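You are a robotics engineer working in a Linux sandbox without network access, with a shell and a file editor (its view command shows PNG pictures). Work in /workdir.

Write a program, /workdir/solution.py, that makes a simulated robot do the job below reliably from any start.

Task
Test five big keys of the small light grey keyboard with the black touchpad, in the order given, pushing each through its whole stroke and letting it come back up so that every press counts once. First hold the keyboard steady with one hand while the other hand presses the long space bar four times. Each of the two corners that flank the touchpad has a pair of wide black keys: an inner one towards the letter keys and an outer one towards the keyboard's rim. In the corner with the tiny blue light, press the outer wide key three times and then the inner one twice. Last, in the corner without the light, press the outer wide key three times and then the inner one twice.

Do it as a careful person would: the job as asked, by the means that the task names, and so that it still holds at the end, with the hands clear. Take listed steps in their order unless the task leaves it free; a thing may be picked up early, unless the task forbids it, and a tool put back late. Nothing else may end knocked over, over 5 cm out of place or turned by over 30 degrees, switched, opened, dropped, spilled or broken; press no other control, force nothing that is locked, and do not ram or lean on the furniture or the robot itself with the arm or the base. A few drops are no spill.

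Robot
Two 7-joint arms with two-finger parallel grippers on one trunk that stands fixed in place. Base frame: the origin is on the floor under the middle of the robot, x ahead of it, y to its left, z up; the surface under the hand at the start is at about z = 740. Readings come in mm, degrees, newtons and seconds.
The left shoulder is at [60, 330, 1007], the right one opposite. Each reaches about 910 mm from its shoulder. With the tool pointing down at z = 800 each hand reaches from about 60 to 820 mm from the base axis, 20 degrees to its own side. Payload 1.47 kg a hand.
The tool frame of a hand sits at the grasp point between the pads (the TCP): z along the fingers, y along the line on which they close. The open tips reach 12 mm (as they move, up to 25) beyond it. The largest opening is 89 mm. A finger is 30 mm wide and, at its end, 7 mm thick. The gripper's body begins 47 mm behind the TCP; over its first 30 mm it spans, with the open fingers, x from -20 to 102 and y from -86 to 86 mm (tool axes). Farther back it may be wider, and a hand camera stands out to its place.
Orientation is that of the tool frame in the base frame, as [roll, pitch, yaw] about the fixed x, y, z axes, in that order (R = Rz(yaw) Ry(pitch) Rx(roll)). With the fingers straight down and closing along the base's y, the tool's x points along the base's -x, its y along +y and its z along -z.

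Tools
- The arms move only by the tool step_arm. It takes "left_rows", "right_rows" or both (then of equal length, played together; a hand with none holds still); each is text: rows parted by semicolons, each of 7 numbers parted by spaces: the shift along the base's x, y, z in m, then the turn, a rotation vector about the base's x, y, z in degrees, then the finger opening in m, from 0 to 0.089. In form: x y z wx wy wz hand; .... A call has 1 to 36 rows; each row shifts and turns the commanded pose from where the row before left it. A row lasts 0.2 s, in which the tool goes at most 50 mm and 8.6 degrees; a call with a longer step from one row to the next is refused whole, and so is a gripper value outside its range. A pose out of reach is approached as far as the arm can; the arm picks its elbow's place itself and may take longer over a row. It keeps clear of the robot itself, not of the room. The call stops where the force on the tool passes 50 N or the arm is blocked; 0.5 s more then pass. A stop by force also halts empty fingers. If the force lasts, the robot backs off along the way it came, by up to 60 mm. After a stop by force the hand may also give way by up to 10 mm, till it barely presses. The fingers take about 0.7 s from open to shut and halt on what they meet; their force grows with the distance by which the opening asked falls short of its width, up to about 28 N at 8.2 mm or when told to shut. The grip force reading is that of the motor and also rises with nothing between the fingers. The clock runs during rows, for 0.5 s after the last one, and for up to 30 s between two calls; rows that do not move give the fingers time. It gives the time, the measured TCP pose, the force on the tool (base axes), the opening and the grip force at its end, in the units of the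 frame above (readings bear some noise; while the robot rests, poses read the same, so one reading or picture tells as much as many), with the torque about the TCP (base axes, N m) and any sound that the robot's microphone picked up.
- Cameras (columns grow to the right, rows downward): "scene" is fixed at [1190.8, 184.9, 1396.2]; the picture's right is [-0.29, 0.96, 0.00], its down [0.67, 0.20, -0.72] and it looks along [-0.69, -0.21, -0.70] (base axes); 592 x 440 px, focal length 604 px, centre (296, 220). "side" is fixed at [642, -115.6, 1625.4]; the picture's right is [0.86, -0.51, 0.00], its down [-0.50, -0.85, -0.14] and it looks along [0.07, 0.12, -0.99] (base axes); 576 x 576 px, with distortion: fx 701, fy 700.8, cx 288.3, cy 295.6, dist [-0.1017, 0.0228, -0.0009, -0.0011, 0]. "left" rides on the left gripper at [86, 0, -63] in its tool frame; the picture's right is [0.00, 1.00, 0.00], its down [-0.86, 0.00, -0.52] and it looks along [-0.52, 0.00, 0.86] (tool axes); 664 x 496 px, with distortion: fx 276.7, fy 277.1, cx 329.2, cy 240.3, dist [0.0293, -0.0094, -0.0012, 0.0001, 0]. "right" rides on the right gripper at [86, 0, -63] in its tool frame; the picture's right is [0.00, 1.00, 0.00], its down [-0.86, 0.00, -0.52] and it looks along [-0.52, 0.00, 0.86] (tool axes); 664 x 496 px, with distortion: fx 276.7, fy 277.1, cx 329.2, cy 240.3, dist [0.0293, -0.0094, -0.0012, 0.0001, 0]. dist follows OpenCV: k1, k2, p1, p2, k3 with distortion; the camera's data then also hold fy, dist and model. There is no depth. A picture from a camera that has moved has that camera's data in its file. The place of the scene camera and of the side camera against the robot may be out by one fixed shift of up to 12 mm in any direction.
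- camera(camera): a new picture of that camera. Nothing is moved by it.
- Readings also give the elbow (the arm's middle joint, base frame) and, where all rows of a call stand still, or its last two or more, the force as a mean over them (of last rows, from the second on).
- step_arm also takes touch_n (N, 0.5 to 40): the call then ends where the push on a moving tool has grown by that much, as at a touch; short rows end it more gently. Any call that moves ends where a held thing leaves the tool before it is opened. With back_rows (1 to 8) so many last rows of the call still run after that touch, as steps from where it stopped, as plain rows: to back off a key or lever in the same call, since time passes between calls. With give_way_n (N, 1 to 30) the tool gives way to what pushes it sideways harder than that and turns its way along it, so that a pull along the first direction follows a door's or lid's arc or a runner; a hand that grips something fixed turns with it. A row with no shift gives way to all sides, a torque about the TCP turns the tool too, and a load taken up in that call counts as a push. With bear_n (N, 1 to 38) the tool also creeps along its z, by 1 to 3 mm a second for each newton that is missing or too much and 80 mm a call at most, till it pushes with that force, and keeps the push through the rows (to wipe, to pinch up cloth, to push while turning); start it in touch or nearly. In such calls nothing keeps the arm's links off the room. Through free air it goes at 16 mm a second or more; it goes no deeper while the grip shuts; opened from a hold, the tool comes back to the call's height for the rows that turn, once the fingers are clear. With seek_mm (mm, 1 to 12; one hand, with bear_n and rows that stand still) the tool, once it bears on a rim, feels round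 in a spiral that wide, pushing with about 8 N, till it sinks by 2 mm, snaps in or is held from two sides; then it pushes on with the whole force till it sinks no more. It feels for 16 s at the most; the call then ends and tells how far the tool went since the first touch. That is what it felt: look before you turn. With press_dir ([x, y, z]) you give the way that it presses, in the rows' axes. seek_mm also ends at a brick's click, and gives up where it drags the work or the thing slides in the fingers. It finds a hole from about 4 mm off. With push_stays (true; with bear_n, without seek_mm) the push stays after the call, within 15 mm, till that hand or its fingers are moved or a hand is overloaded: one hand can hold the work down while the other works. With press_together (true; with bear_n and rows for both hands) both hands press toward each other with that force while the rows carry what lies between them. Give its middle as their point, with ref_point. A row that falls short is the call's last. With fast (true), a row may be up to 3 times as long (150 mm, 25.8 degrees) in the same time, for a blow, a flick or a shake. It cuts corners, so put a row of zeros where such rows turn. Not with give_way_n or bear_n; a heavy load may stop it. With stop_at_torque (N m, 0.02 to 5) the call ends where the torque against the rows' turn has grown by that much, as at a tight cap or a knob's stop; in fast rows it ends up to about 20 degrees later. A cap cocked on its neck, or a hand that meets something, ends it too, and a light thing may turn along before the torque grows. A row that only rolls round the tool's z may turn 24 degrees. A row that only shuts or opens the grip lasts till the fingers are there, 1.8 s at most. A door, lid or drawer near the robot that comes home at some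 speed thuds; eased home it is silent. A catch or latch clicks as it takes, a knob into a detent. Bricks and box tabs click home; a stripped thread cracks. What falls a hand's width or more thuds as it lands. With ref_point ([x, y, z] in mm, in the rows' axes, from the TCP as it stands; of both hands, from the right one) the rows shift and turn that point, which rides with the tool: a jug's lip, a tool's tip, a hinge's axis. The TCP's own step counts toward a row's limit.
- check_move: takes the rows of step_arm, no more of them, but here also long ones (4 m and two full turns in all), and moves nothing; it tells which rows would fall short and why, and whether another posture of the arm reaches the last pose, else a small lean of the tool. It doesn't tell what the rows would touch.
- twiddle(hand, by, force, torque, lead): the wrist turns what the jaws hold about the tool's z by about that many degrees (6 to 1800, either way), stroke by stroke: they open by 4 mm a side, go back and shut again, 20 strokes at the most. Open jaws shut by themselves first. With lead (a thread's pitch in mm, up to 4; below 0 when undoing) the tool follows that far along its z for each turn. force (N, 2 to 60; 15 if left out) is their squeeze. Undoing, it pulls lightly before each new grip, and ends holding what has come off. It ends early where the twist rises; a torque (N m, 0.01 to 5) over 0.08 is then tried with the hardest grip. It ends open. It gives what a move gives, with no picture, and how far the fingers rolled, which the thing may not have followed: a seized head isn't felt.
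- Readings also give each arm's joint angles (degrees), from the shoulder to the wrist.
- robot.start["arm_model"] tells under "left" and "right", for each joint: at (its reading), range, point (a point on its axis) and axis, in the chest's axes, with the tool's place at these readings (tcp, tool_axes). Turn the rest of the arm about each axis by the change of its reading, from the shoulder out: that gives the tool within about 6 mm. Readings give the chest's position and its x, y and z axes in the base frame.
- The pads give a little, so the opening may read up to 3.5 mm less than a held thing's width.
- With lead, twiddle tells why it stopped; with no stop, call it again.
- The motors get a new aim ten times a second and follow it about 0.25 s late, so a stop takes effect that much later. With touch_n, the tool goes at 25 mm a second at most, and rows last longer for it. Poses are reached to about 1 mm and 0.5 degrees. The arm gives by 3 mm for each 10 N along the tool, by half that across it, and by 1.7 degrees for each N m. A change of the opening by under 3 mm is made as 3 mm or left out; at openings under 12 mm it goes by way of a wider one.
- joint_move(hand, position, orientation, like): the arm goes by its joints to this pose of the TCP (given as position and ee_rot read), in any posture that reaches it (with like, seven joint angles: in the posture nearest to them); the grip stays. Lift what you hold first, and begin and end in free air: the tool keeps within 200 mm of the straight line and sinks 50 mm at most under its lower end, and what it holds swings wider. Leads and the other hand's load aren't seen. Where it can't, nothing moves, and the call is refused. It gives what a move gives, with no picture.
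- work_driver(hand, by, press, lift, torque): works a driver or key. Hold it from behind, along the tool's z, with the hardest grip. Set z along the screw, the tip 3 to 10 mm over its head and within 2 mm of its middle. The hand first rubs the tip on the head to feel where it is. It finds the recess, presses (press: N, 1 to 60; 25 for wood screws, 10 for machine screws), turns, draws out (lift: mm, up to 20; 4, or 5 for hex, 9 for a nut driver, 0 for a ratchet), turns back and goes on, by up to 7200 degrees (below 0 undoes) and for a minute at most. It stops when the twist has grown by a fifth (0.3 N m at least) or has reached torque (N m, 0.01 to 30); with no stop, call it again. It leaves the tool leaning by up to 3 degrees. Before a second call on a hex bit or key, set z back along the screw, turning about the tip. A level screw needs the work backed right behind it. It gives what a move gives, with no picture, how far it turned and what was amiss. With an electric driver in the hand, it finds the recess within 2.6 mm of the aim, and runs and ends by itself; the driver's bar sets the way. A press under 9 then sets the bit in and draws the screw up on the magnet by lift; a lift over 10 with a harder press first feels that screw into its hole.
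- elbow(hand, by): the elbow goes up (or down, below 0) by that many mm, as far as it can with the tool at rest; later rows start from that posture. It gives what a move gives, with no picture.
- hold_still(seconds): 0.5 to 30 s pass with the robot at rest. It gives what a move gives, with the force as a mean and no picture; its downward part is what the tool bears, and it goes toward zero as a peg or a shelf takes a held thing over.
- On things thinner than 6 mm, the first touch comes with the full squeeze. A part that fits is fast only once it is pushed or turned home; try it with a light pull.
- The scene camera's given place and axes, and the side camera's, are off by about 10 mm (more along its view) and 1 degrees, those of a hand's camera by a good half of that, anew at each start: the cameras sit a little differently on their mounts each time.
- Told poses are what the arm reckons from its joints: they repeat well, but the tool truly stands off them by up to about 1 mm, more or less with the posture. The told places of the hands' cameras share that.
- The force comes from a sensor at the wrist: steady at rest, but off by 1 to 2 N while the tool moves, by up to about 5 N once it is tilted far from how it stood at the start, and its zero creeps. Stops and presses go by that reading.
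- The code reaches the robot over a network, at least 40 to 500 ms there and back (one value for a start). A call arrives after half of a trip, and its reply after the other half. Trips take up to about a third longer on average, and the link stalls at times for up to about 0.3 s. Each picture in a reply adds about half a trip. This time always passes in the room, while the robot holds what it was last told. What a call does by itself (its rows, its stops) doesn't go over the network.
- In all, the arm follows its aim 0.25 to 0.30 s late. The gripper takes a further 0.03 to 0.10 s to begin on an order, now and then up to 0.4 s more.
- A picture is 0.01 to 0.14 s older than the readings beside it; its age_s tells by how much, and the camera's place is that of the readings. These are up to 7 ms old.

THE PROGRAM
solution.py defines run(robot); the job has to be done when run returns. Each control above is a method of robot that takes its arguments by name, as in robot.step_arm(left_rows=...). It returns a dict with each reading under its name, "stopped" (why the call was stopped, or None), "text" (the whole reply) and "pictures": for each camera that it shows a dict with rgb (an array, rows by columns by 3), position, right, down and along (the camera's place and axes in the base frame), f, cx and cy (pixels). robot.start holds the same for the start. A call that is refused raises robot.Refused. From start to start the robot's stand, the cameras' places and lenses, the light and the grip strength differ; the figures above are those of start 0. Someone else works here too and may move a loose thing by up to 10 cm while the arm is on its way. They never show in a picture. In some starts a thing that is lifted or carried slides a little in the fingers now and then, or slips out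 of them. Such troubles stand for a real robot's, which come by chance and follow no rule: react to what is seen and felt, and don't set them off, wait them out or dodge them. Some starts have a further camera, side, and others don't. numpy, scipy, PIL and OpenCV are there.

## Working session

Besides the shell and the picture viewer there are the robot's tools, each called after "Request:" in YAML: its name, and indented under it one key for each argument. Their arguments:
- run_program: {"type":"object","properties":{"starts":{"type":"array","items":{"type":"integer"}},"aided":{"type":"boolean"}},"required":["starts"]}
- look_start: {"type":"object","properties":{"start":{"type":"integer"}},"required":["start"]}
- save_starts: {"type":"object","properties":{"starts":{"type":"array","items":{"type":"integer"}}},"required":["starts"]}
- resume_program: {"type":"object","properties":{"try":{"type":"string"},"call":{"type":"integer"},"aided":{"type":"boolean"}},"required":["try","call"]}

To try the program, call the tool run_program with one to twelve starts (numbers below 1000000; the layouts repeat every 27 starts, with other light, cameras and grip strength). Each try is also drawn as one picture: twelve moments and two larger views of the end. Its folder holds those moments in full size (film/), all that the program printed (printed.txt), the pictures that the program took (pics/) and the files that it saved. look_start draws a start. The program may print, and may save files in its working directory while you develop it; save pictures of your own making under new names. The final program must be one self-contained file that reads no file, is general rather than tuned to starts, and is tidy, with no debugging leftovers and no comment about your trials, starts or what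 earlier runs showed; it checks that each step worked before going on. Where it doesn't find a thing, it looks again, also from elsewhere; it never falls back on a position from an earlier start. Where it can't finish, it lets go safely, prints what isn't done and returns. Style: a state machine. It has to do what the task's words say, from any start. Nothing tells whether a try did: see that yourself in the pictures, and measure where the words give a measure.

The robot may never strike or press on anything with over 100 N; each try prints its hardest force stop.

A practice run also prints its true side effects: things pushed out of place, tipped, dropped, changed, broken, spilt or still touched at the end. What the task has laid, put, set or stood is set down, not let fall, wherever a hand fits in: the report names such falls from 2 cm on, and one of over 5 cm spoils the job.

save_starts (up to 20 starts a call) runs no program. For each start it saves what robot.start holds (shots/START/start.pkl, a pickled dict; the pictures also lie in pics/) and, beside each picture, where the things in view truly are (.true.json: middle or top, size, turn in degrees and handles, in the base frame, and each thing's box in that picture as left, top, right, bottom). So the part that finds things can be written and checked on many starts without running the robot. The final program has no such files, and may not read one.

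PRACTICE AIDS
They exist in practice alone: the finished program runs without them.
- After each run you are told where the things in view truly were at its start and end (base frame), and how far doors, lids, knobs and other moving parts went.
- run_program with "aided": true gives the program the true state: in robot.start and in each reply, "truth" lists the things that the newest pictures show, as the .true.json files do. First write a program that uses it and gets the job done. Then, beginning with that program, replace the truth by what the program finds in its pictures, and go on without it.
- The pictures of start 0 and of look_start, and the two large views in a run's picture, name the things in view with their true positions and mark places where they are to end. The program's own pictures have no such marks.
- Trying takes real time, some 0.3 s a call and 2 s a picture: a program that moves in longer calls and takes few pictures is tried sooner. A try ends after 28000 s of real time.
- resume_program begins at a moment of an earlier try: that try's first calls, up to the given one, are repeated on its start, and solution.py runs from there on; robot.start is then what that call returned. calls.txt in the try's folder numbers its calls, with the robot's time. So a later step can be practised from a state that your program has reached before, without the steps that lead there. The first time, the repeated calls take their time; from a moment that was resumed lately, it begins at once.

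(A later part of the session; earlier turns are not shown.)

View /workdir/v/scene_a.png

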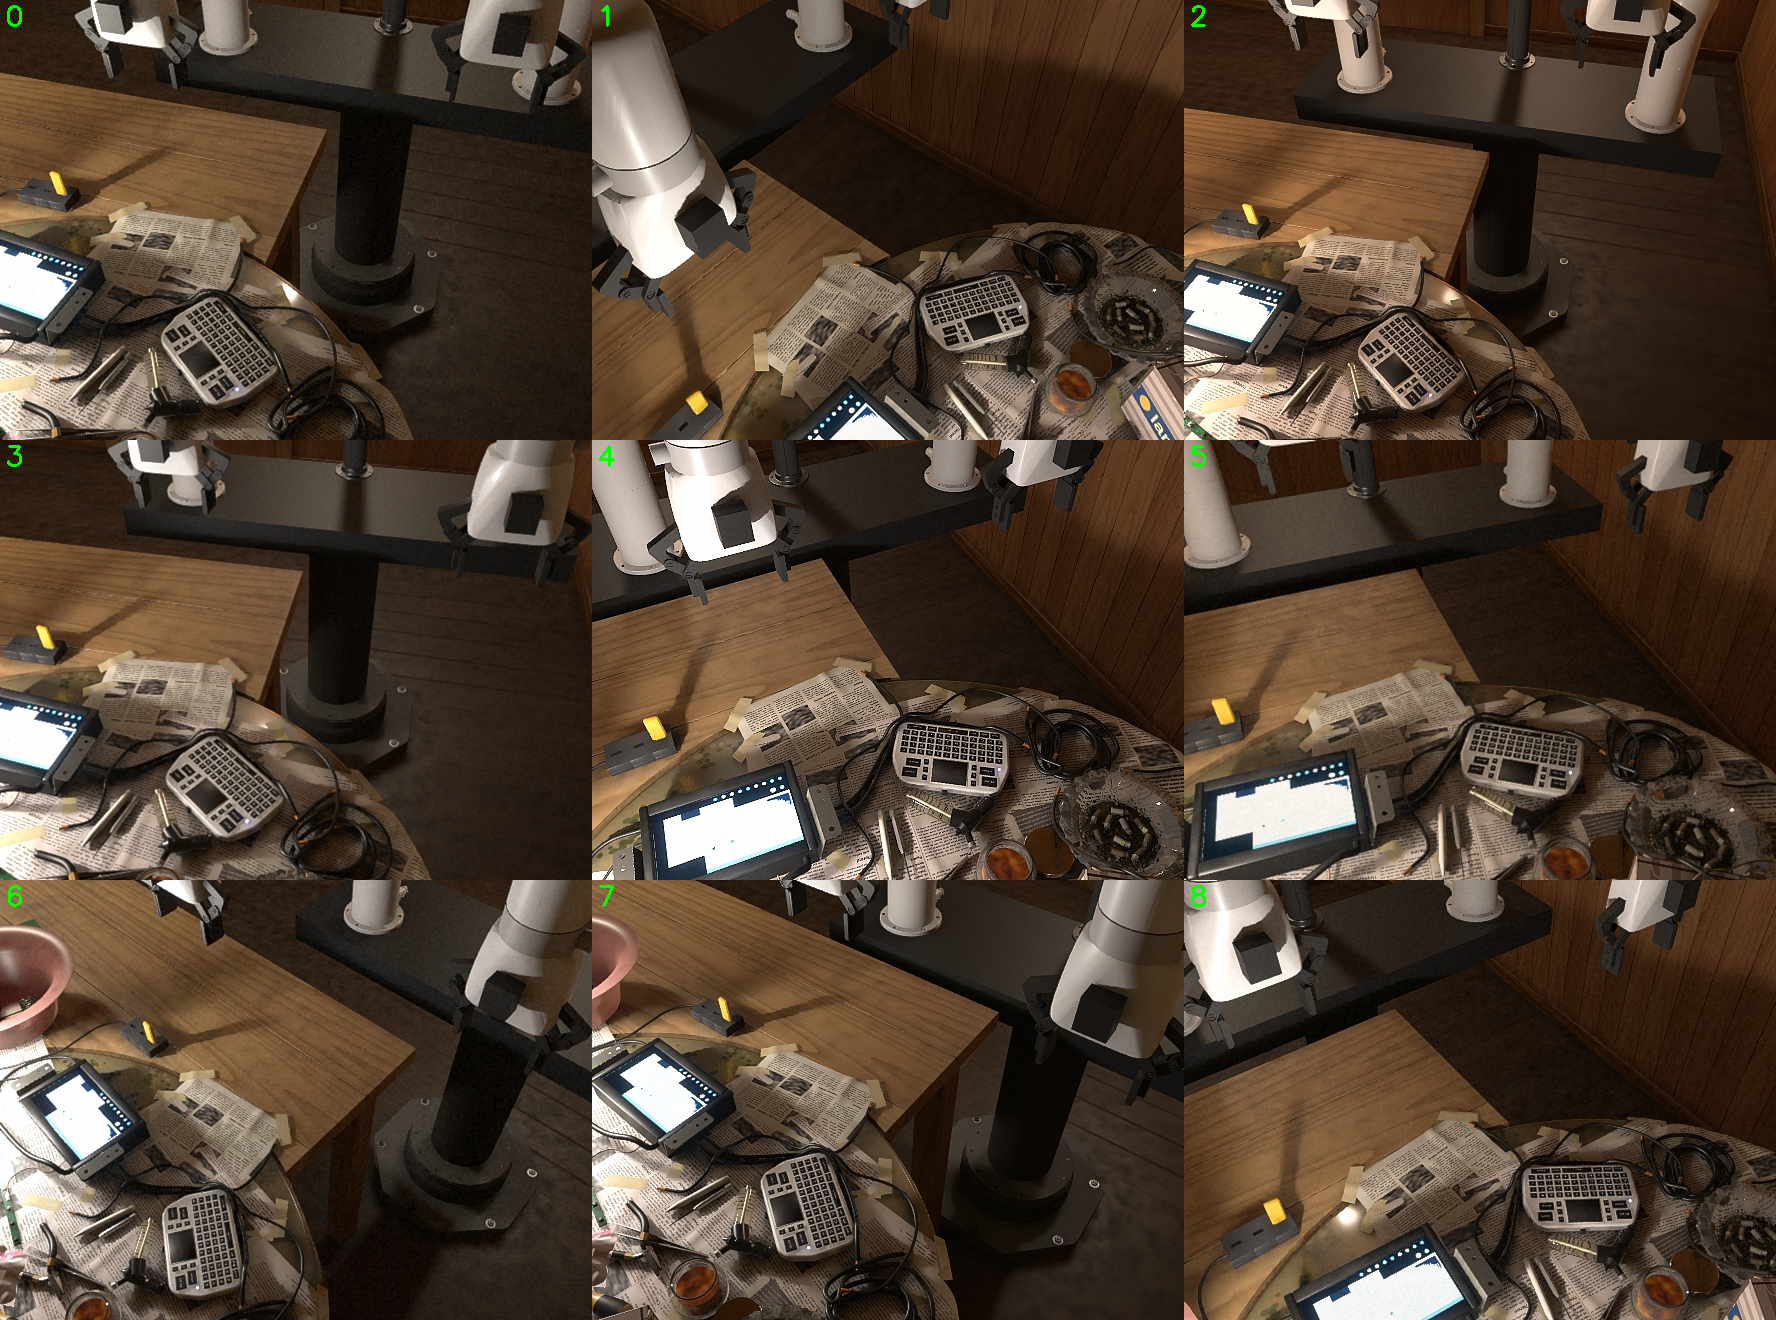

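View /workdir/v/side_a.png

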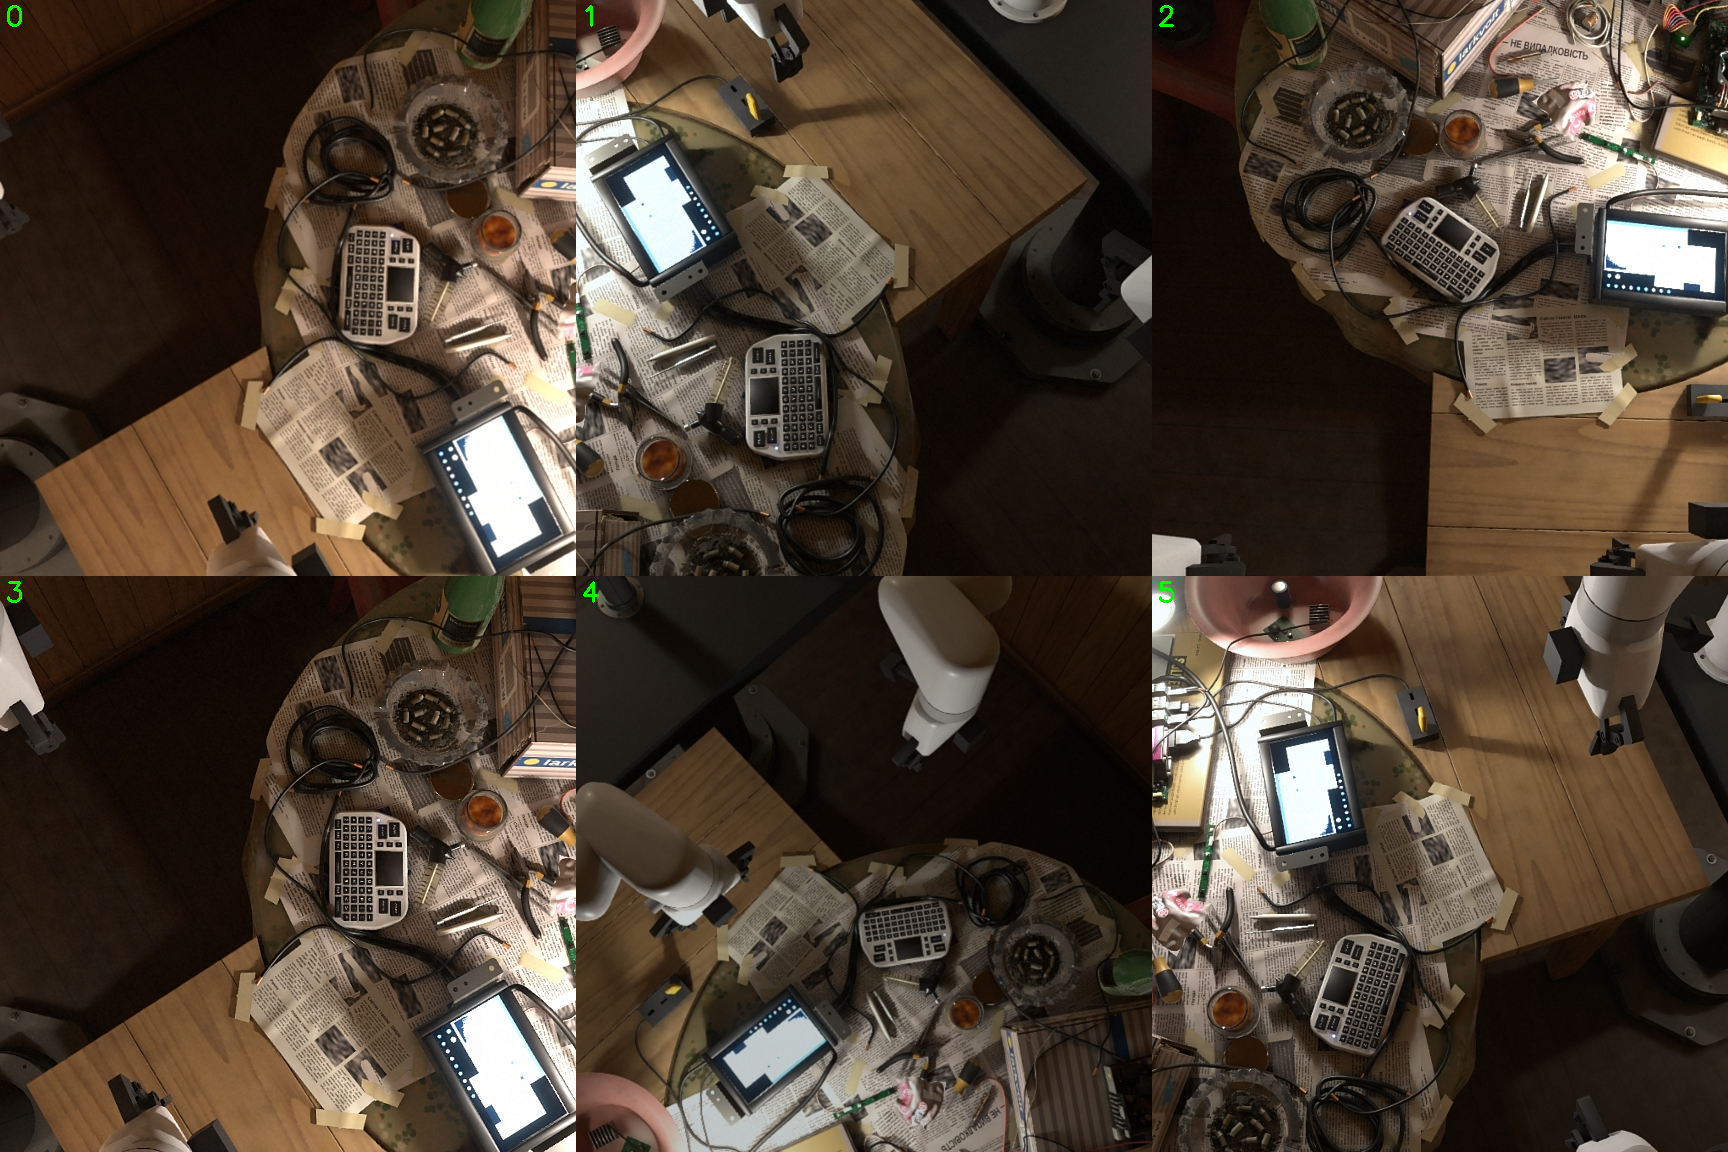

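```bash
cd /workdir; cat > geo.py <<'E'
import numpy as np, cv2, pickle, json, glob
def project(p, P):
    P=np.asarray(P,float).reshape(-1,3)
    d=P-np.asarray(p['position'])
    x=d@np.asarray(p['right']); y=d@np.asarray(p['down']); z=d@np.asarray(p['along'])
    x=x/z; y=y/z
    if 'dist' in p:
        k1,k2,p1,p2,k3=p['dist']; r=x*x+y*y; g=1+k1*r+k2*r*r+k3*r**3
        x,y=x*g+2*p1*x*y+p2*(r+2*x*x), y*g+p1*(r+2*y*y)+2*p2*x*y
    return np.stack([p['f']*x+p['cx'],p.get('fy',p['f'])*y+p['cy']],1)
def rect(p,c,yaw,z,hw,hh,s):
    u,v=np.meshgrid(np.arange(-hw,hw,1/s)+0.5/s,np.arange(hh,-hh,-1/s)-0.5/s)
    a=np.radians(yaw)
    P=np.stack([c[0]+u*np.cos(a)-v*np.sin(a),c[1]+u*np.sin(a)+v*np.cos(a),np.full_like(u,z)],-1)
    q=project(p,P).reshape(u.shape+(2,)).astype(np.float32)
    return cv2.remap(p['rgb'],q[...,0],q[...,1],cv2.INTER_CUBIC)
def load(s):
    d=pickle.load(open(f'shots/{s}/start.pkl','rb'))
    th={}
    for f in glob.glob(f'shots/{s}/pics/*.true.json'):
        for t in json.load(open(f))['things']: th[t['name']]=t
    return d,th
E
python3 - <<'E'
from geo import *
ims=[]
for s,c in [(0,'side'),(1,'side'),(4,'scene'),(6,'scene')]:
    d,th=load(s); k=th['mini keyboard']
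    ims.append(rect(d['pictures'][c],k['centre'],k['yaw'],754,110,80,4)[:,:,::-1])
cv2.imwrite('v/z.png',np.vstack([np.hstack(ims[:2]),np.hstack(ims[2:])]))
d,th=load(0);k=th['mini keyboard']
a=np.radians(k['yaw']); R=np.array([[np.cos(a),np.sin(a)],[-np.sin(a),np.cos(a)]])
for n,t in th.items(): print(n, np.round(R@(np.array(t['centre'][:2])-k['centre'][:2]),1), t['centre'][2])
E
```

```text
mini keyboard [0. 0.] 746.0
space key [  0.5 -38.3] 754.0
play key [-49.8  32.7] 754.0
stop key [-47.   17.8] 754.0
copy key [50.3 32.7] 754.0
mute key [47.3 17.5] 754.0
memory stick [383.4  30.6] 775.0
usb hub [406.6  46.3] 749.0
reversing camera lead [106.  -14.1] 744.0
up arrow key [ 61.4 -28.5] 754.0
slash key [ 62.  -18.5] 754.0
touch screen [244.4 149.2] 765.0
close bracket key [61.6 -9.1] 754.0
enter key [ 48.7 -38.3] 754.0
forward arrow key [ 50.6 -28.6] 754.0
equals key [61.3  0.3] 754.0
```

View /workdir/v/z.png

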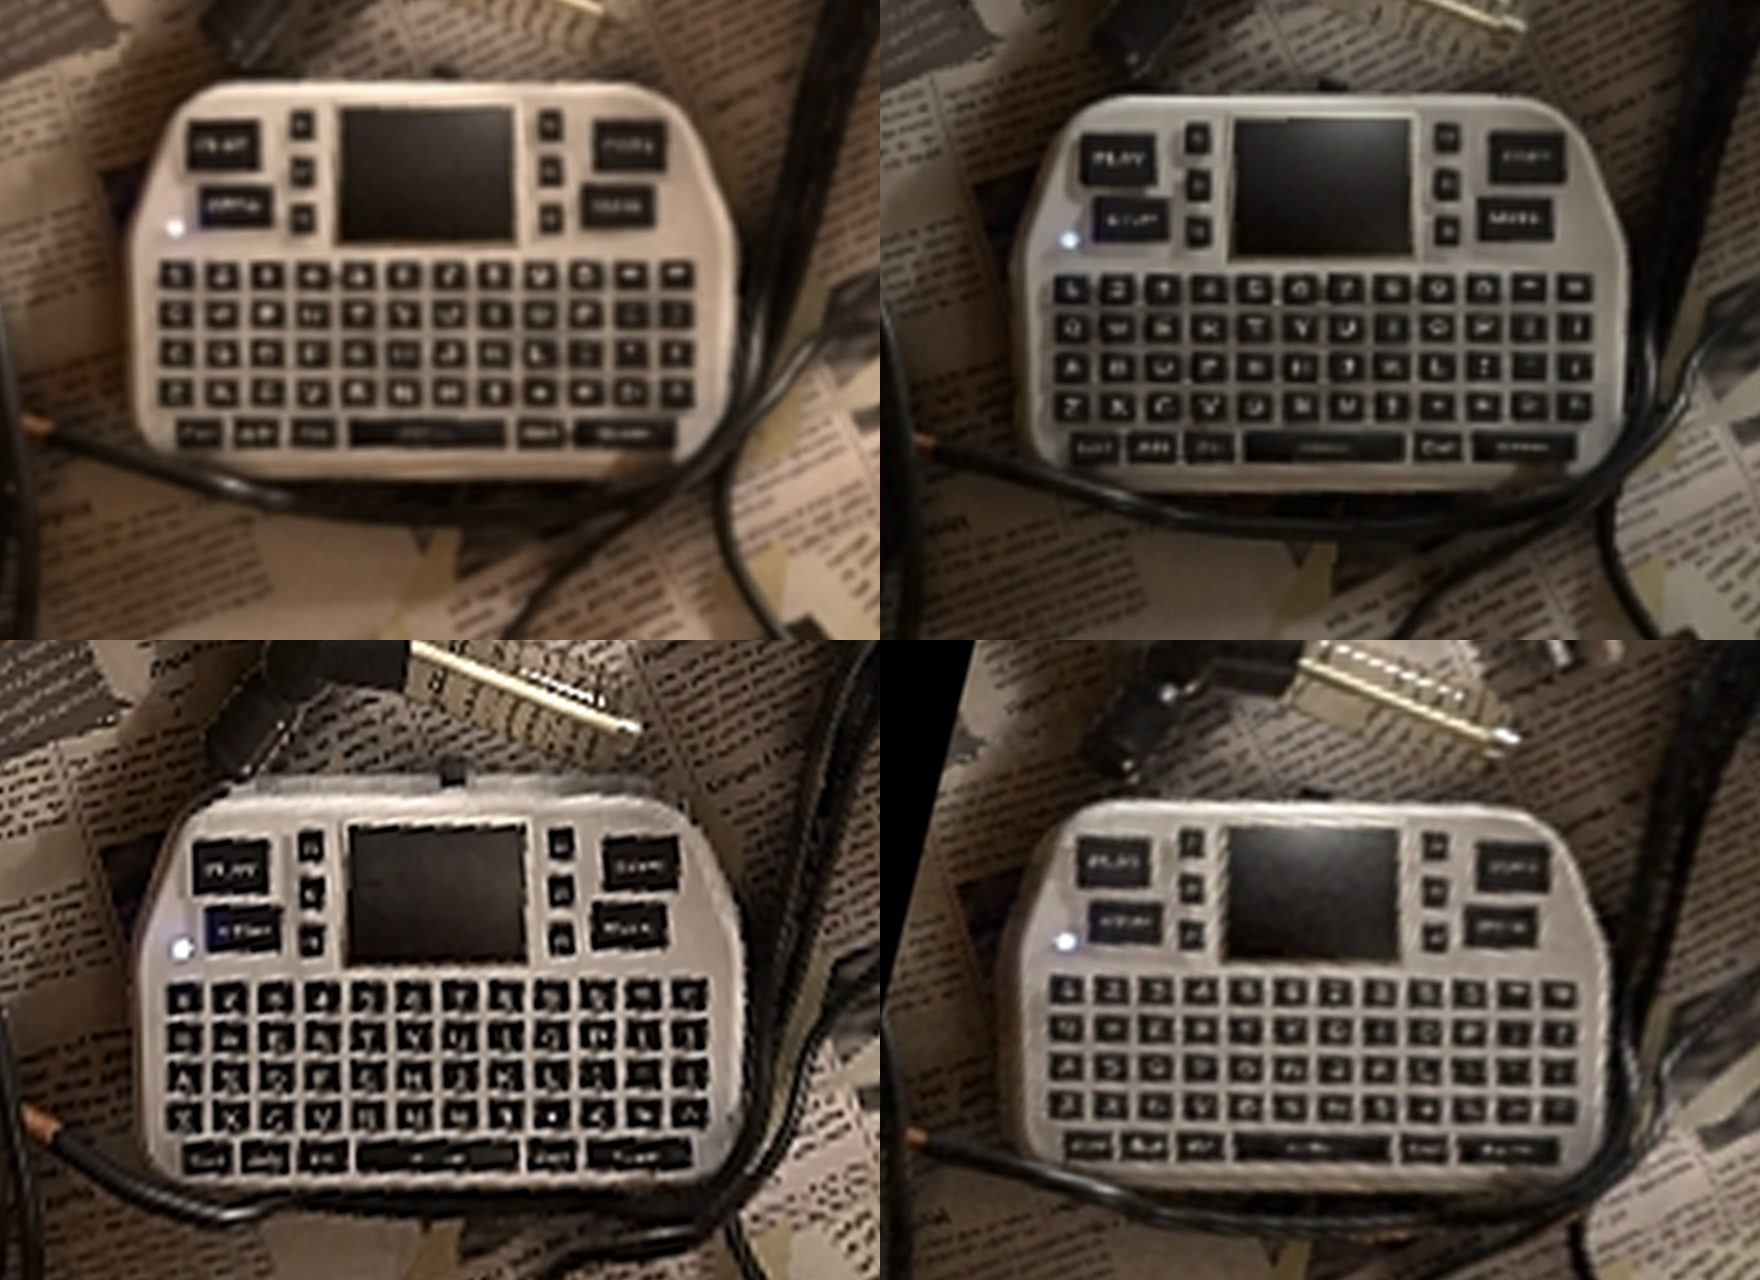

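```bash
cd /workdir; cat > solution.py <<'E'
import numpy as np, os, pickle, sys
from scipy.spatial.transform import Rotation as Rot
DOWN=np.diag([-1.,1.,-1.])
def pose(r,h): return np.array(r[h+'_position'],float), Rot.from_euler('xyz',r[h+'_ee_rot'],degrees=True).as_matrix()
def rows(p0,R0,p1,R1,grip,mm=40,deg=8,still=0):
    w=Rot.from_matrix(R1@R0.T).as_rotvec(degrees=True); d=p1-p0
    n=max(1,int(np.ceil(max(np.linalg.norm(d)/mm,np.linalg.norm(w)/deg))))
    row=' '.join('%.6f'%v for v in list(d/n/1000)+list(w/n)+[grip])
    return [row]*n+['0 0 0 0 0 0 %f'%grip]*still
def run(robot):
    print(os.getcwd(), os.path.exists('/workdir/geo.py'), sys.version)
    print([a for a in dir(robot) if not a.startswith('_')])
    st={'r':robot.start}
    def go(h,p,R,grip=0.0,**k):
        p0,R0=pose(st['r'],h)
        rr=rows(p0,R0,np.array(p,float),R,grip,k.pop('mm',40),8,k.pop('still',2))
        r=robot.step_arm(**{h+'_rows':';'.join(rr)},**k); st['r']=r
        return r
    r=go('right',[500,-200,900],DOWN,0.0,still=5)
    print(r['text']); print(r.keys(), r['pictures'].keys())
    r=robot.camera(camera='right'); print(r['text']); print(r.keys())
    log=[]
    # left camera looks at the right fingers from the side (along -y)
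    Rl=Rot.from_euler('x',-50,degrees=True).as_matrix()@Rot.from_euler('z',-90,degrees=True).as_matrix()@DOWN
    p0,R0=pose(st['r'],'left')
    c=robot.check_move(left_rows=';'.join(rows(p0,R0,np.array([500,-100,900.]),Rl,0.089)))
    print(c)
    r=go('left',[500,-60,900],Rl,0.089)
    print(r['text'])
    for yaw in (0,45,90):
        r=go('right',[500,-170,900],Rot.from_euler('z',-yaw,degrees=True).as_matrix()@DOWN,0.0)
        print(r['text'])
        c=robot.camera(camera='left'); log.append((r,c))
    pickle.dump(log,open('log.pkl','wb'))
E
```

```text
(no output)
```

Request:
run_program:
  starts: [0]

```text
start 0: the program ran to its end; ended at 12 s after 10 calls; force stops 0; side effects: none; picture: runs/003_start0/film.png
truly, at the start (base frame, mm): mini keyboard middle [804.0, -47.0, 746.0], turned -124.0 degrees; space key middle [772.0, -26.0, 754.0], slid to -0.0 (shut 0.0, open 1.0); play key middle [859.0, -24.0, 754.0], slid to -0.0 (shut 0.0, open 1.0); stop key middle [845.0, -18.0, 754.0], slid to -0.0 (shut 0.0, open 1.0); copy key middle [803.0, -107.0, 754.0], slid to -0.0 (shut 0.0, open 1.0); mute key middle [792.0, -96.0, 754.0], slid to -0.0 (shut 0.0, open 1.0); memory stick middle [615.0, -382.0, 775.0], turned -90.0 degrees; usb hub middle [615.0, -410.0, 749.0], turned -90.0 degrees; reversing camera lead middle [733.0, -127.0, 744.0]; up arrow key middle [746.0, -82.0, 754.0], slid to -0.0 (shut 0.0, open 1.0); slash key middle [754.0, -88.0, 754.0], slid to -0.0 (shut 0.0, open 1.0); touch screen middle [791.0, -333.0, 765.0], turned -94.0 degrees; close bracket key middle [762.0, -93.0, 754.0], slid to -0.0 (shut 0.0, open 1.0); enter key middle [745.0, -66.0, 754.0], slid to -0.0 (shut 0.0, open 1.0); forward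 arrow key middle [752.0, -73.0, 754.0], slid to -0.0 (shut 0.0, open 1.0); equals key middle [770.0, -98.0, 754.0], slid to -0.0 (shut 0.0, open 1.0)
truly, at the end (base frame, mm): mini keyboard middle [804.0, -47.0, 746.0], turned -124.0 degrees; space key middle [772.0, -26.0, 754.0], slid to -0.0 (shut 0.0, open 1.0); play key middle [859.0, -24.0, 754.0], slid to -0.0 (shut 0.0, open 1.0); stop key middle [845.0, -18.0, 754.0], slid to -0.0 (shut 0.0, open 1.0); copy key middle [803.0, -107.0, 754.0], slid to -0.0 (shut 0.0, open 1.0); mute key middle [792.0, -96.0, 754.0], slid to -0.0 (shut 0.0, open 1.0); memory stick middle [615.0, -382.0, 775.0], turned -90.0 degrees; reversing camera lead middle [733.0, -127.0, 744.0]; up arrow key middle [746.0, -82.0, 754.0], slid to -0.0 (shut 0.0, open 1.0); enter key middle [745.0, -66.0, 754.0], slid to -0.0 (shut 0.0, open 1.0); slash key middle [754.0, -88.0, 754.0], slid to -0.0 (shut 0.0, open 1.0); usb hub middle [615.0, -410.0, 749.0], turned -90.0 degrees; del key middle [757.0, -49.0, 754.0], slid to -0.0 (shut 0.0, open 1.0); forward arrow key middle [752.0, -73.0, 754.0], slid to -0.0 (shut 0.0, open 1.0); close bracket key middle [762.0, -93.0, 754.0], slid to -0.0 (shut 0.0, open 1.0); back arrow key middle [759.0, -64.0, 754.0], slid to -0.0 (shut 0.0, open 1.0)
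truly, parts that move: space key slides from 0 (shut) to 1 (open) mm: -0 at the start, -0 to -0 on the way, -0 at the end; play key slides from 0 (shut) to 1 (open) mm: -0 at the start, -0 to -0 on the way, -0 at the end; stop key slides from 0 (shut) to 1 (open) mm: -0 at the start, -0 to -0 on the way, -0 at the end; copy key slides from 0 (shut) to 1 (open) mm: -0 at the start, -0 to -0 on the way, -0 at the end; mute key slides from 0 (shut) to 1 (open) mm: -0 at the start, -0 to -0 on the way, -0 at the end; up arrow key slides from 0 (shut) to 1 (open) mm: -0 at the start, -0 to -0 on the way, -0 at the end; slash key slides from 0 (shut) to 1 (open) mm: -0 at the start, -0 to -0 on the way, -0 at the end; close bracket key slides from 0 (shut) to 1 (open) mm: -0 at the start, -0 to -0 on the way, -0 at the end
0, 1.0]]
clock: 6.9
left_position: [498.4, -3.0, 914.2]
left_ee_rot: [-170.9, 40.3, 113.8]
left_ft_force: [0.0, -0.3, -0.5]
left_mean force: [-0.16, -0.24, -0.25]
left_torque: [-0.01, -0.01, 0.01]
left_grip_width: 88.7
left_finger_force: 0.2
left_joint angles: [130.7, -93.9, -81.7, 124.4, -84.5, 58.0, -175.5]
left_elbow: [289.9, 517.9, 995.0]
right_position: [500.1, -169.5, 900.1]
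right_ee_rot: [-179.9, -0.2, 180.0]
right_ft_force: [0.2, -0.3, 0.1]
right_mean force: [0.41, 0.17, -0.23]
right_torque: [0.02, 0.02, 0.0]
right_grip_width: 0.0
right_finger_force: 19.0
right_joint angles: [-55.9, 22.9, 81.3, 122.1, -27.1, 57.5, -139.8]
right_elbow: [171.0, -401.0, 1274.2]
right joints allow a turn about the tool's z of: [330.0, -50.0]
chest position: [0.1, -0.0, 1006.9]
chest axes: [[1.0, 0.0, 0.0], [0.0, 1.0, 0.0], [0.0, 0.0, 1.0]]
clock: 9.5
left_position: [498.4, -3.1, 914.2]
left_ee_rot: [-170.9, 40.3, 113.8]
left_ft_force: [-0.4, -0.1, -0.3]
left_mean force: [-0.3, -0.17, -0.27]
left_torque: [-0.02, -0.06, 0.03]
left_grip_width: 88.7
left_finger_force: 0.2
left_joint angles: [130.7, -93.9, -81.7, 124.4, -84.5, 58.0, -175.5]
left_elbow: [289.9, 517.9, 995.0]
right_position: [500.2, -170.8, 900.3]
right_ee_rot: [179.9, 0.3, 134.9]
right_ft_force: [0.6, -0.6, 0.2]
right_mean force: [0.35, -0.43, -0.04]
right_torque: [0.08, 0.09, -0.01]
right_grip_width: 0.0
right_finger_force: 18.7
right_joint angles: [-51.2, 13.7, 74.0, 123.4, -16.7, 53.7, -102.5]
right_elbow: [152.1, -363.0, 1288.0]
right joints allow a turn about the tool's z of: [280.0, -100.0]
chest position: [0.1, -0.0, 1006.9]
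chest axes: [[1.0, 0.0, 0.0], [0.0, 1.0, 0.0], [0.0, 0.0, 1.0]]
clock: 12.1
left_position: [498.4, -3.1, 914.2]
left_ee_rot: [-170.9, 40.3, 113.7]
left_ft_force: [-0.5, 0.0, -0.6]
left_mean force: [-0.35, -0.13, -0.32]
left_torque: [-0.05, -0.07, 0.04]
left_grip_width: 88.7
left_finger_force: 0.1
left_joint angles: [130.7, -93.9, -81.7, 124.4, -84.5, 58.0, -175.5]
left_elbow: [289.9, 517.9, 995.0]
right_position: [499.7, -170.3, 899.9]
right_ee_rot: [179.9, 0.3, 90.3]
right_ft_force: [0.1, -0.3, -0.1]
right_mean force: [0.33, -0.31, -0.06]
right_torque: [0.03, 0.01, 0.0]
right_grip_width: 0.0
right_finger_force: 18.6
right_joint angles: [-42.9, 9.6, 64.9, 123.4, -11.3, 53.0, -61.9]
right_elbow: [144.0, -343.9, 1291.9]
right joints allow a turn about the tool's z of: [240.0, -140.0]
chest position: [0.1, -0.0, 1006.9]
chest axes: [[1.0, 0.0, 0.0], [0.0, 1.0, 0.0], [0.0, 0.0, 1.0]]
```

```bash
cd /workdir; ls -R runs/003_start0 | head -60; head -80 runs/003_start0/printed.txt; cat runs/003_start0/calls.txt
```

```text
runs/003_start0:
calls.txt
film
film.png
log.pkl
pics
printed.txt
solution.py

runs/003_start0/film:
00_0s.png
01_0s.png
02_6s.png
03_6s.png
04_6s.png
05_6s.png
06_12s.png
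07_12s.png
08_12s.png
09_12s.png
10_12s.png
11_12s.png

runs/003_start0/pics:
000_left.json
000_left.png
000_right.json
000_right.png
000_scene.json
000_scene.png
000_side.json
000_side.png
002_right.json
002_right.png
007_left.json
007_left.png
009_left.json
009_left.png
012_left.json
012_left.png
/workdir/runs/003_start0 True 3.13.15 (main, Aug  5 2026, 12:25:43) [GCC 15.3.0]
['Refused', 'start']
clock: 2.1
left_position: [488.7, 214.5, 968.9]
left_ee_rot: [-180.0, 0.0, 180.0]
left_ft_force: [-0.2, 0.0, -0.1]
left_mean force: [-0.24, -0.19, -0.03]
left_torque: [0.0, -0.02, 0.0]
left_grip_width: 88.7
left_finger_force: 0.1
left_joint angles: [105.0, -35.7, -76.2, 119.7, -36.1, 73.6, -136.6]
left_elbow: [151.1, 472.0, 1252.0]
right_position: [500.1, -199.5, 900.2]
right_ee_rot: [-179.9, -0.2, 180.0]
right_ft_force: [0.2, -0.7, -0.3]
right_mean force: [0.34, -0.23, -0.44]
right_torque: [0.09, 0.03, 0.0]
right_grip_width: 0.0
right_finger_force: 18.6
right_joint angles: [-63.6, 22.4, 85.1, 124.1, -26.9, 57.1, -143.3]
right_elbow: [158.1, -410.0, 1276.1]
right joints allow a turn about the tool's z of: [330.0, -50.0]
chest position: [0.1, -0.0, 1006.9]
chest axes: [[1.0, 0.0, 0.0], [0.0, 1.0, 0.0], [0.0, 0.0, 1.0]]
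dict_keys(['stopped', 'text', 'clock', 'left_position', 'left_ee_rot', 'left_ft_force', 'left_mean force', 'left_torque', 'left_grip_width', 'left_finger_force', 'left_joint angles', 'left_elbow', 'right_position', 'right_ee_rot', 'right_ft_force', 'right_mean force', 'right_torque', 'right_grip_width', 'right_finger_force', 'right_joint angles', 'right_elbow', "right joints allow a turn about the tool's z of", 'chest position', 'chest axes', 'pictures']) dict_keys([])
taken
dict_keys(['stopped', 'text', 'taken', 'pictures'])
{'stopped': None, 'text': 'left hand would fall short: row 11, 12, 13 (row 11: joint 7 at its end (1 is at the shoulder); short by 8.0 mm and 2.0 degrees; another posture of the arm reaches the last pose)', 'left hand would fall short': 'row 11, 12, 13 (row 11: joint 7 at its end (1 is at the shoulder); short by 8.0 mm and 2.0 degrees; another posture of the arm reaches the last pose)', 'pictures': {}}
clock: 5.6
left_position: [498.3, -3.3, 913.8]
left_ee_rot: [-170.9, 40.4, 113.6]
left_ft_force: [0.1, -0.2, 0.0]
left_torque: [0.04, 0.01, -0.01]
left_grip_width: 88.7
left_finger_force: 0.0
left_joint angles: [130.8, -94.1, -81.7, 124.4, -84.6, 58.1, -175.6]
left_elbow: [290.9, 518.0, 994.0]
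left hand out of reach, approached as far as the arm can: row 11 (row 11: joint 7 at its end (1 is at the shoulder); short by 15.0 mm and 5.0 degrees)
right_position: [500.0, -199.8, 900.1]
right_ee_rot: [-179.9, -0.1, 180.0]
right_ft_force: [0.5, -0.4, 0.2]
right_torque: [0.05, 0.07, -0.01]
right_grip_width: 0.0
right_finger_force: 18.9
right_joint angles: [-63.7, 22.4, 85.2, 124.2, -26.9, 57.1, -143.3]
right_elbow: [158.0, -411.0, 1276.0]
left joints allow a turn about the tool's z of: [0.0, -360.0]
chest position: [0.1, -0.0, 1006.9]
chest axes: [[1.0, -0.0001, 0.0], [0.0001, 1.0, 0.0], [0.0, 0.0, 1.0]]
clock: 6.9
left_position: [498.4, -3.0, 914.2]
left_ee_rot: [-170.9, 40.3, 113.8]
left_ft_force: [0.0, -0.3, -0.5]
left_mean force: [-0.16, -0.24, -0.25]
left_torque: [-0.01, -0.01, 0.01]
left_grip_width: 88.7
left_finger_force: 0.2
left_joint angles: [130.7, -93.9, -81.7, 124.4, -84.5, 58.0, -175.5]
left_elbow: [289.9, 517.9, 995.0]
right_position: [500.1, -169.5, 900.1]
right_ee_rot: [-179.9, -0.2, 180.0]
right_ft_force: [0.2, -0.3, 0.1]
right_mean force: [0.41, 0.17, -0.23]
right_torque: [0.02, 0.02, 0.0]
right_grip_width: 0.0
right_finger_force: 19.0
right_joint angles: [-55.9, 22.9, 81.3, 122.1, -27.1, 57.5, -139.8]
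right_elbow: [171.0, -401.0, 1274.2]
right joints allow a turn about the tool's z of: [330.0, -50.0]
chest position: [0.1, -0.0, 1006.9]
chest axes: [[1.0, 0.0, 0.0], [0.0, 1.0, 0.0], [0.0, 0.0, 1.0]]
clock: 9.5
left_position: [498.4, -3.1, 914.2]
left_ee_rot: [-170.9, 40.3, 113.8]
left_ft_force: [-0.4, -0.1, -0.3]
left_mean force: [-0.3, -0.17, -0.27]
left_torque: [-0.02, -0.06, 0.03]
left_grip_width: 88.7
left_finger_force: 0.2
left_joint angles: [130.7, -93.9, -81.7, 124.4, -84.5, 58.0, -175.5]
1 2.1 s step_arm
2 2.3 s camera
3 2.6 s check_move
4 5.6 s step_arm
5 6.9 s step_arm
6 7.1 s camera
7 9.5 s step_arm
8 9.7 s camera
9 12.1 s step_arm
10 12.3 s camera
```

View /workdir/runs/003_start0/film.png

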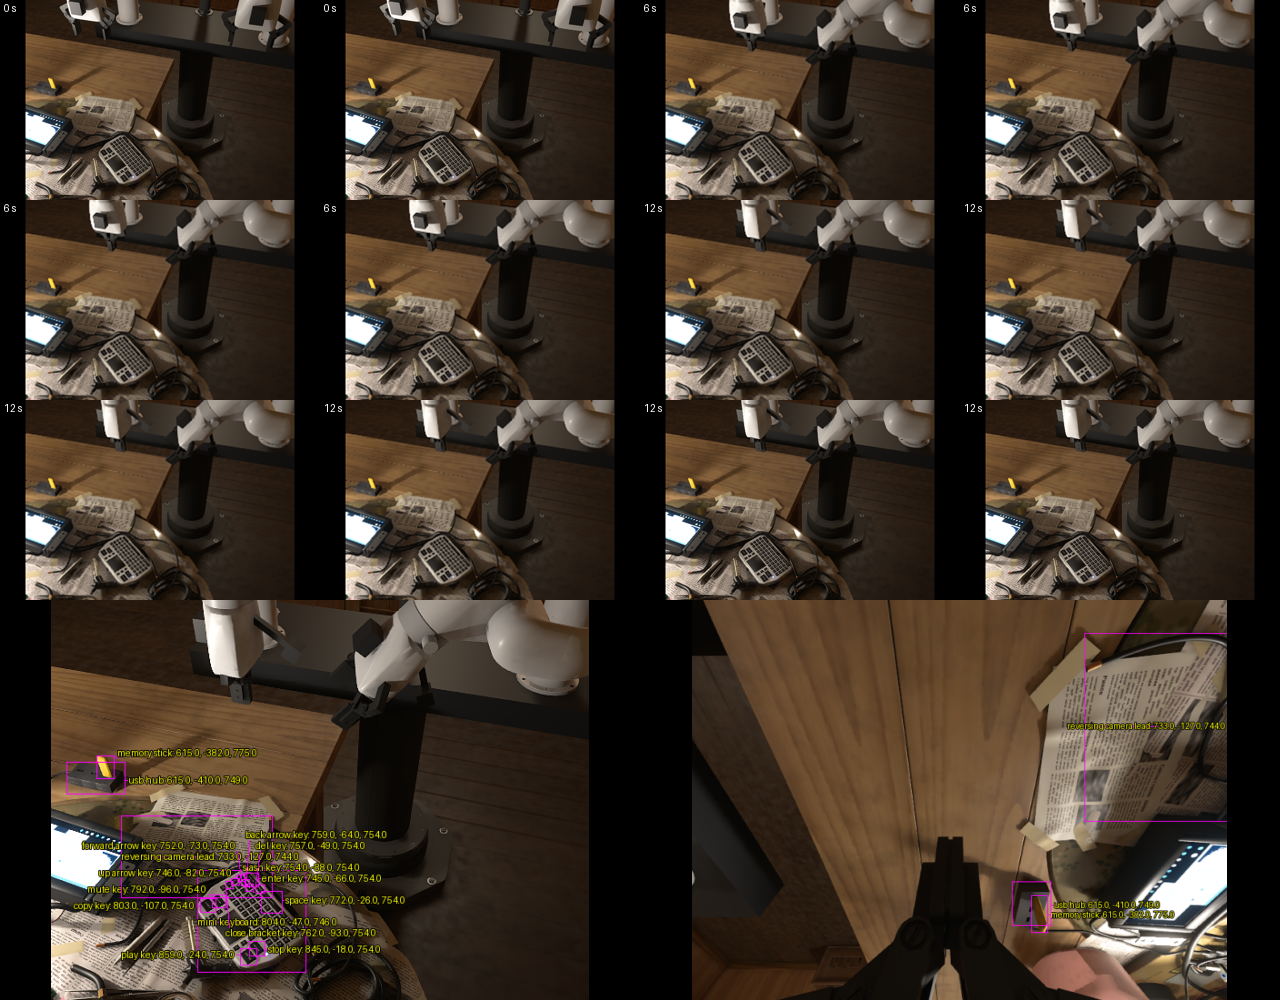

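```bash
cd /workdir; python3 - <<'E'
import cv2, numpy as np
d='runs/003_start0/pics/'
ims=[cv2.imread(d+n+'.png') for n in ['002_right','007_left','009_left','012_left']]
g=lambda im:(255*(im/255.)**0.6).astype(np.uint8)
cv2.imwrite('v/z.png',np.vstack([np.hstack([g(i) for i in ims[:2]]),np.hstack([g(i) for i in ims[2:]])]))
E
```

```text
(no output)
```

View /workdir/v/z.png

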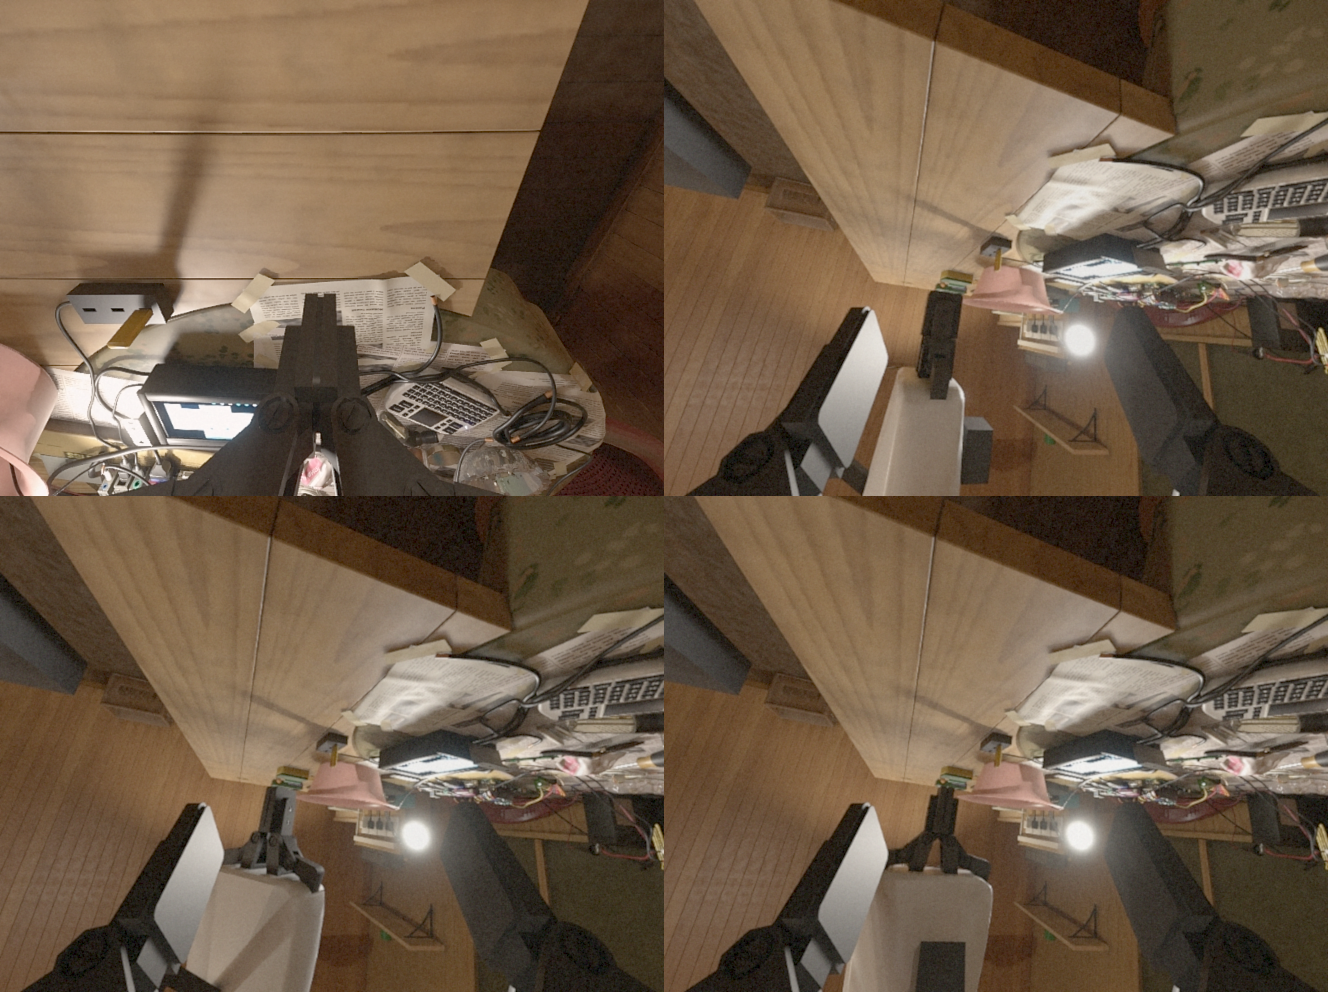

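```bash
cd /workdir; cat > dev.py <<'E'
import numpy as np, pickle
from scipy.spatial.transform import Rotation as Rot
np.set_printoptions(precision=2,suppress=True,linewidth=160)
def rot(ax,a): return Rot.from_euler(ax,a,degrees=True).as_matrix()
def att(az,tilt,roll=0): return rot('z',az)@rot('y',-tilt)@np.diag([1.,-1,-1])@rot('z',roll)
def pose(r,h): return np.array(r[h+'_position'],float), Rot.from_euler('xyz',r[h+'_ee_rot'],degrees=True).as_matrix()
def row(d,w,g): return ' '.join('%.6f'%v for v in list(np.asarray(d)/1000)+list(w)+[g])
def rows(p0,R0,p1,R1,grip=0,mm=40,deg=8,still=0):
    w=Rot.from_matrix(R1@R0.T).as_rotvec(degrees=True); d=p1-p0
    n=max(1,int(np.ceil(max(np.linalg.norm(d)/mm,np.linalg.norm(w)/deg))))
    return [row(d/n,w/n,grip)]*n+[row([0,0,0],[0,0,0],grip)]*still
class Bot:
    def __init__(s,robot): s.robot=robot; s.r=robot.start
    def pose(s,h): return pose(s.r,h)
    def step(s,h,rr,**k):
        s.r=s.robot.step_arm(**{h+'_rows':';'.join(rr)},**k)
        odd=[l for l in s.r['text'].split('\n') if not any(l.startswith(x) for x in ('left_','right_','clock','chest','left joints','right joints'))]
        if odd: print('  !',odd)
        return s.r
    def go(s,h,p,R,mm=40,still=0,**k):
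        p0,R0=s.pose(h)
        return s.step(h,rows(p0,R0,np.array(p,float),R,0,mm,8,still),**k)
    def shift(s,h,d,n=1,still=3,**k):
        return s.step(h,[row(np.array(d)/n,[0,0,0],0)]*n+[row([0,0,0],[0,0,0],0)]*still,**k)
    def flip(s,h):
        sg=1 if h=='left' else -1
        return s.step(h,[row([0,0,0],[0,0,sg*180/22],0)]*22)
    def F(s,h): return np.array(s.r.get(h+'_mean force',s.r[h+'_ft_force']))
    def cam(s,c): return s.robot.camera(camera=c)['pictures'][c]
E
cat > solution.py <<'E'
import sys; sys.path.insert(0,'/workdir')
from dev import *
def run(robot):
    b=Bot(robot); h='right'; log=[]
    b.flip(h)
    tip=np.array([0,0,22.])
    for tilt,roll in [(0,0),(10,0),(20,0),(30,0),(40,0),(50,0),(60,0),(45,0),(45,10),(45,25),(45,45),(30,90),(15,90),(30,45),(45,-10),(45,-25),(45,-45),(-10,0),(-20,0)]:
        R=att(10,tilt,roll)
        C=np.array([[x,y,24] for x in (-16,16) for y in (-8,8)])@R.T
        low=C[:,2].min()
        p=np.array([570,-200,740+6-low])
        b.go(h,p+[0,0,25],R); b.go(h,p,R,mm=10,still=4)
        F0=b.F(h); T0=np.array(b.r[h+'_torque'])
        print('tilt',tilt,roll,'target',p,'at',b.pose(h)[0],F0,b.r[h+'_joint angles'])
        b.shift(h,[0,0,-16],n=32,still=0,touch_n=3)
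        rec=[]
        for i in range(5):
            if i==0: b.shift(h,[0,0,0],still=3)
            else: b.shift(h,[0,0,-0.7],still=4)
            pp,RR=b.pose(h); print('   ',pp,b.F(h)-F0,np.array(b.r[h+'_torque'])-T0)
            rec.append((pp,RR,b.F(h)-F0,np.array(b.r[h+'_torque'])-T0))
        log.append((tilt,roll,rec))
        b.shift(h,[0,0,30],n=3,still=0)
    pickle.dump(log,open('log.pkl','wb'))
E
```

```text
(no output)
```

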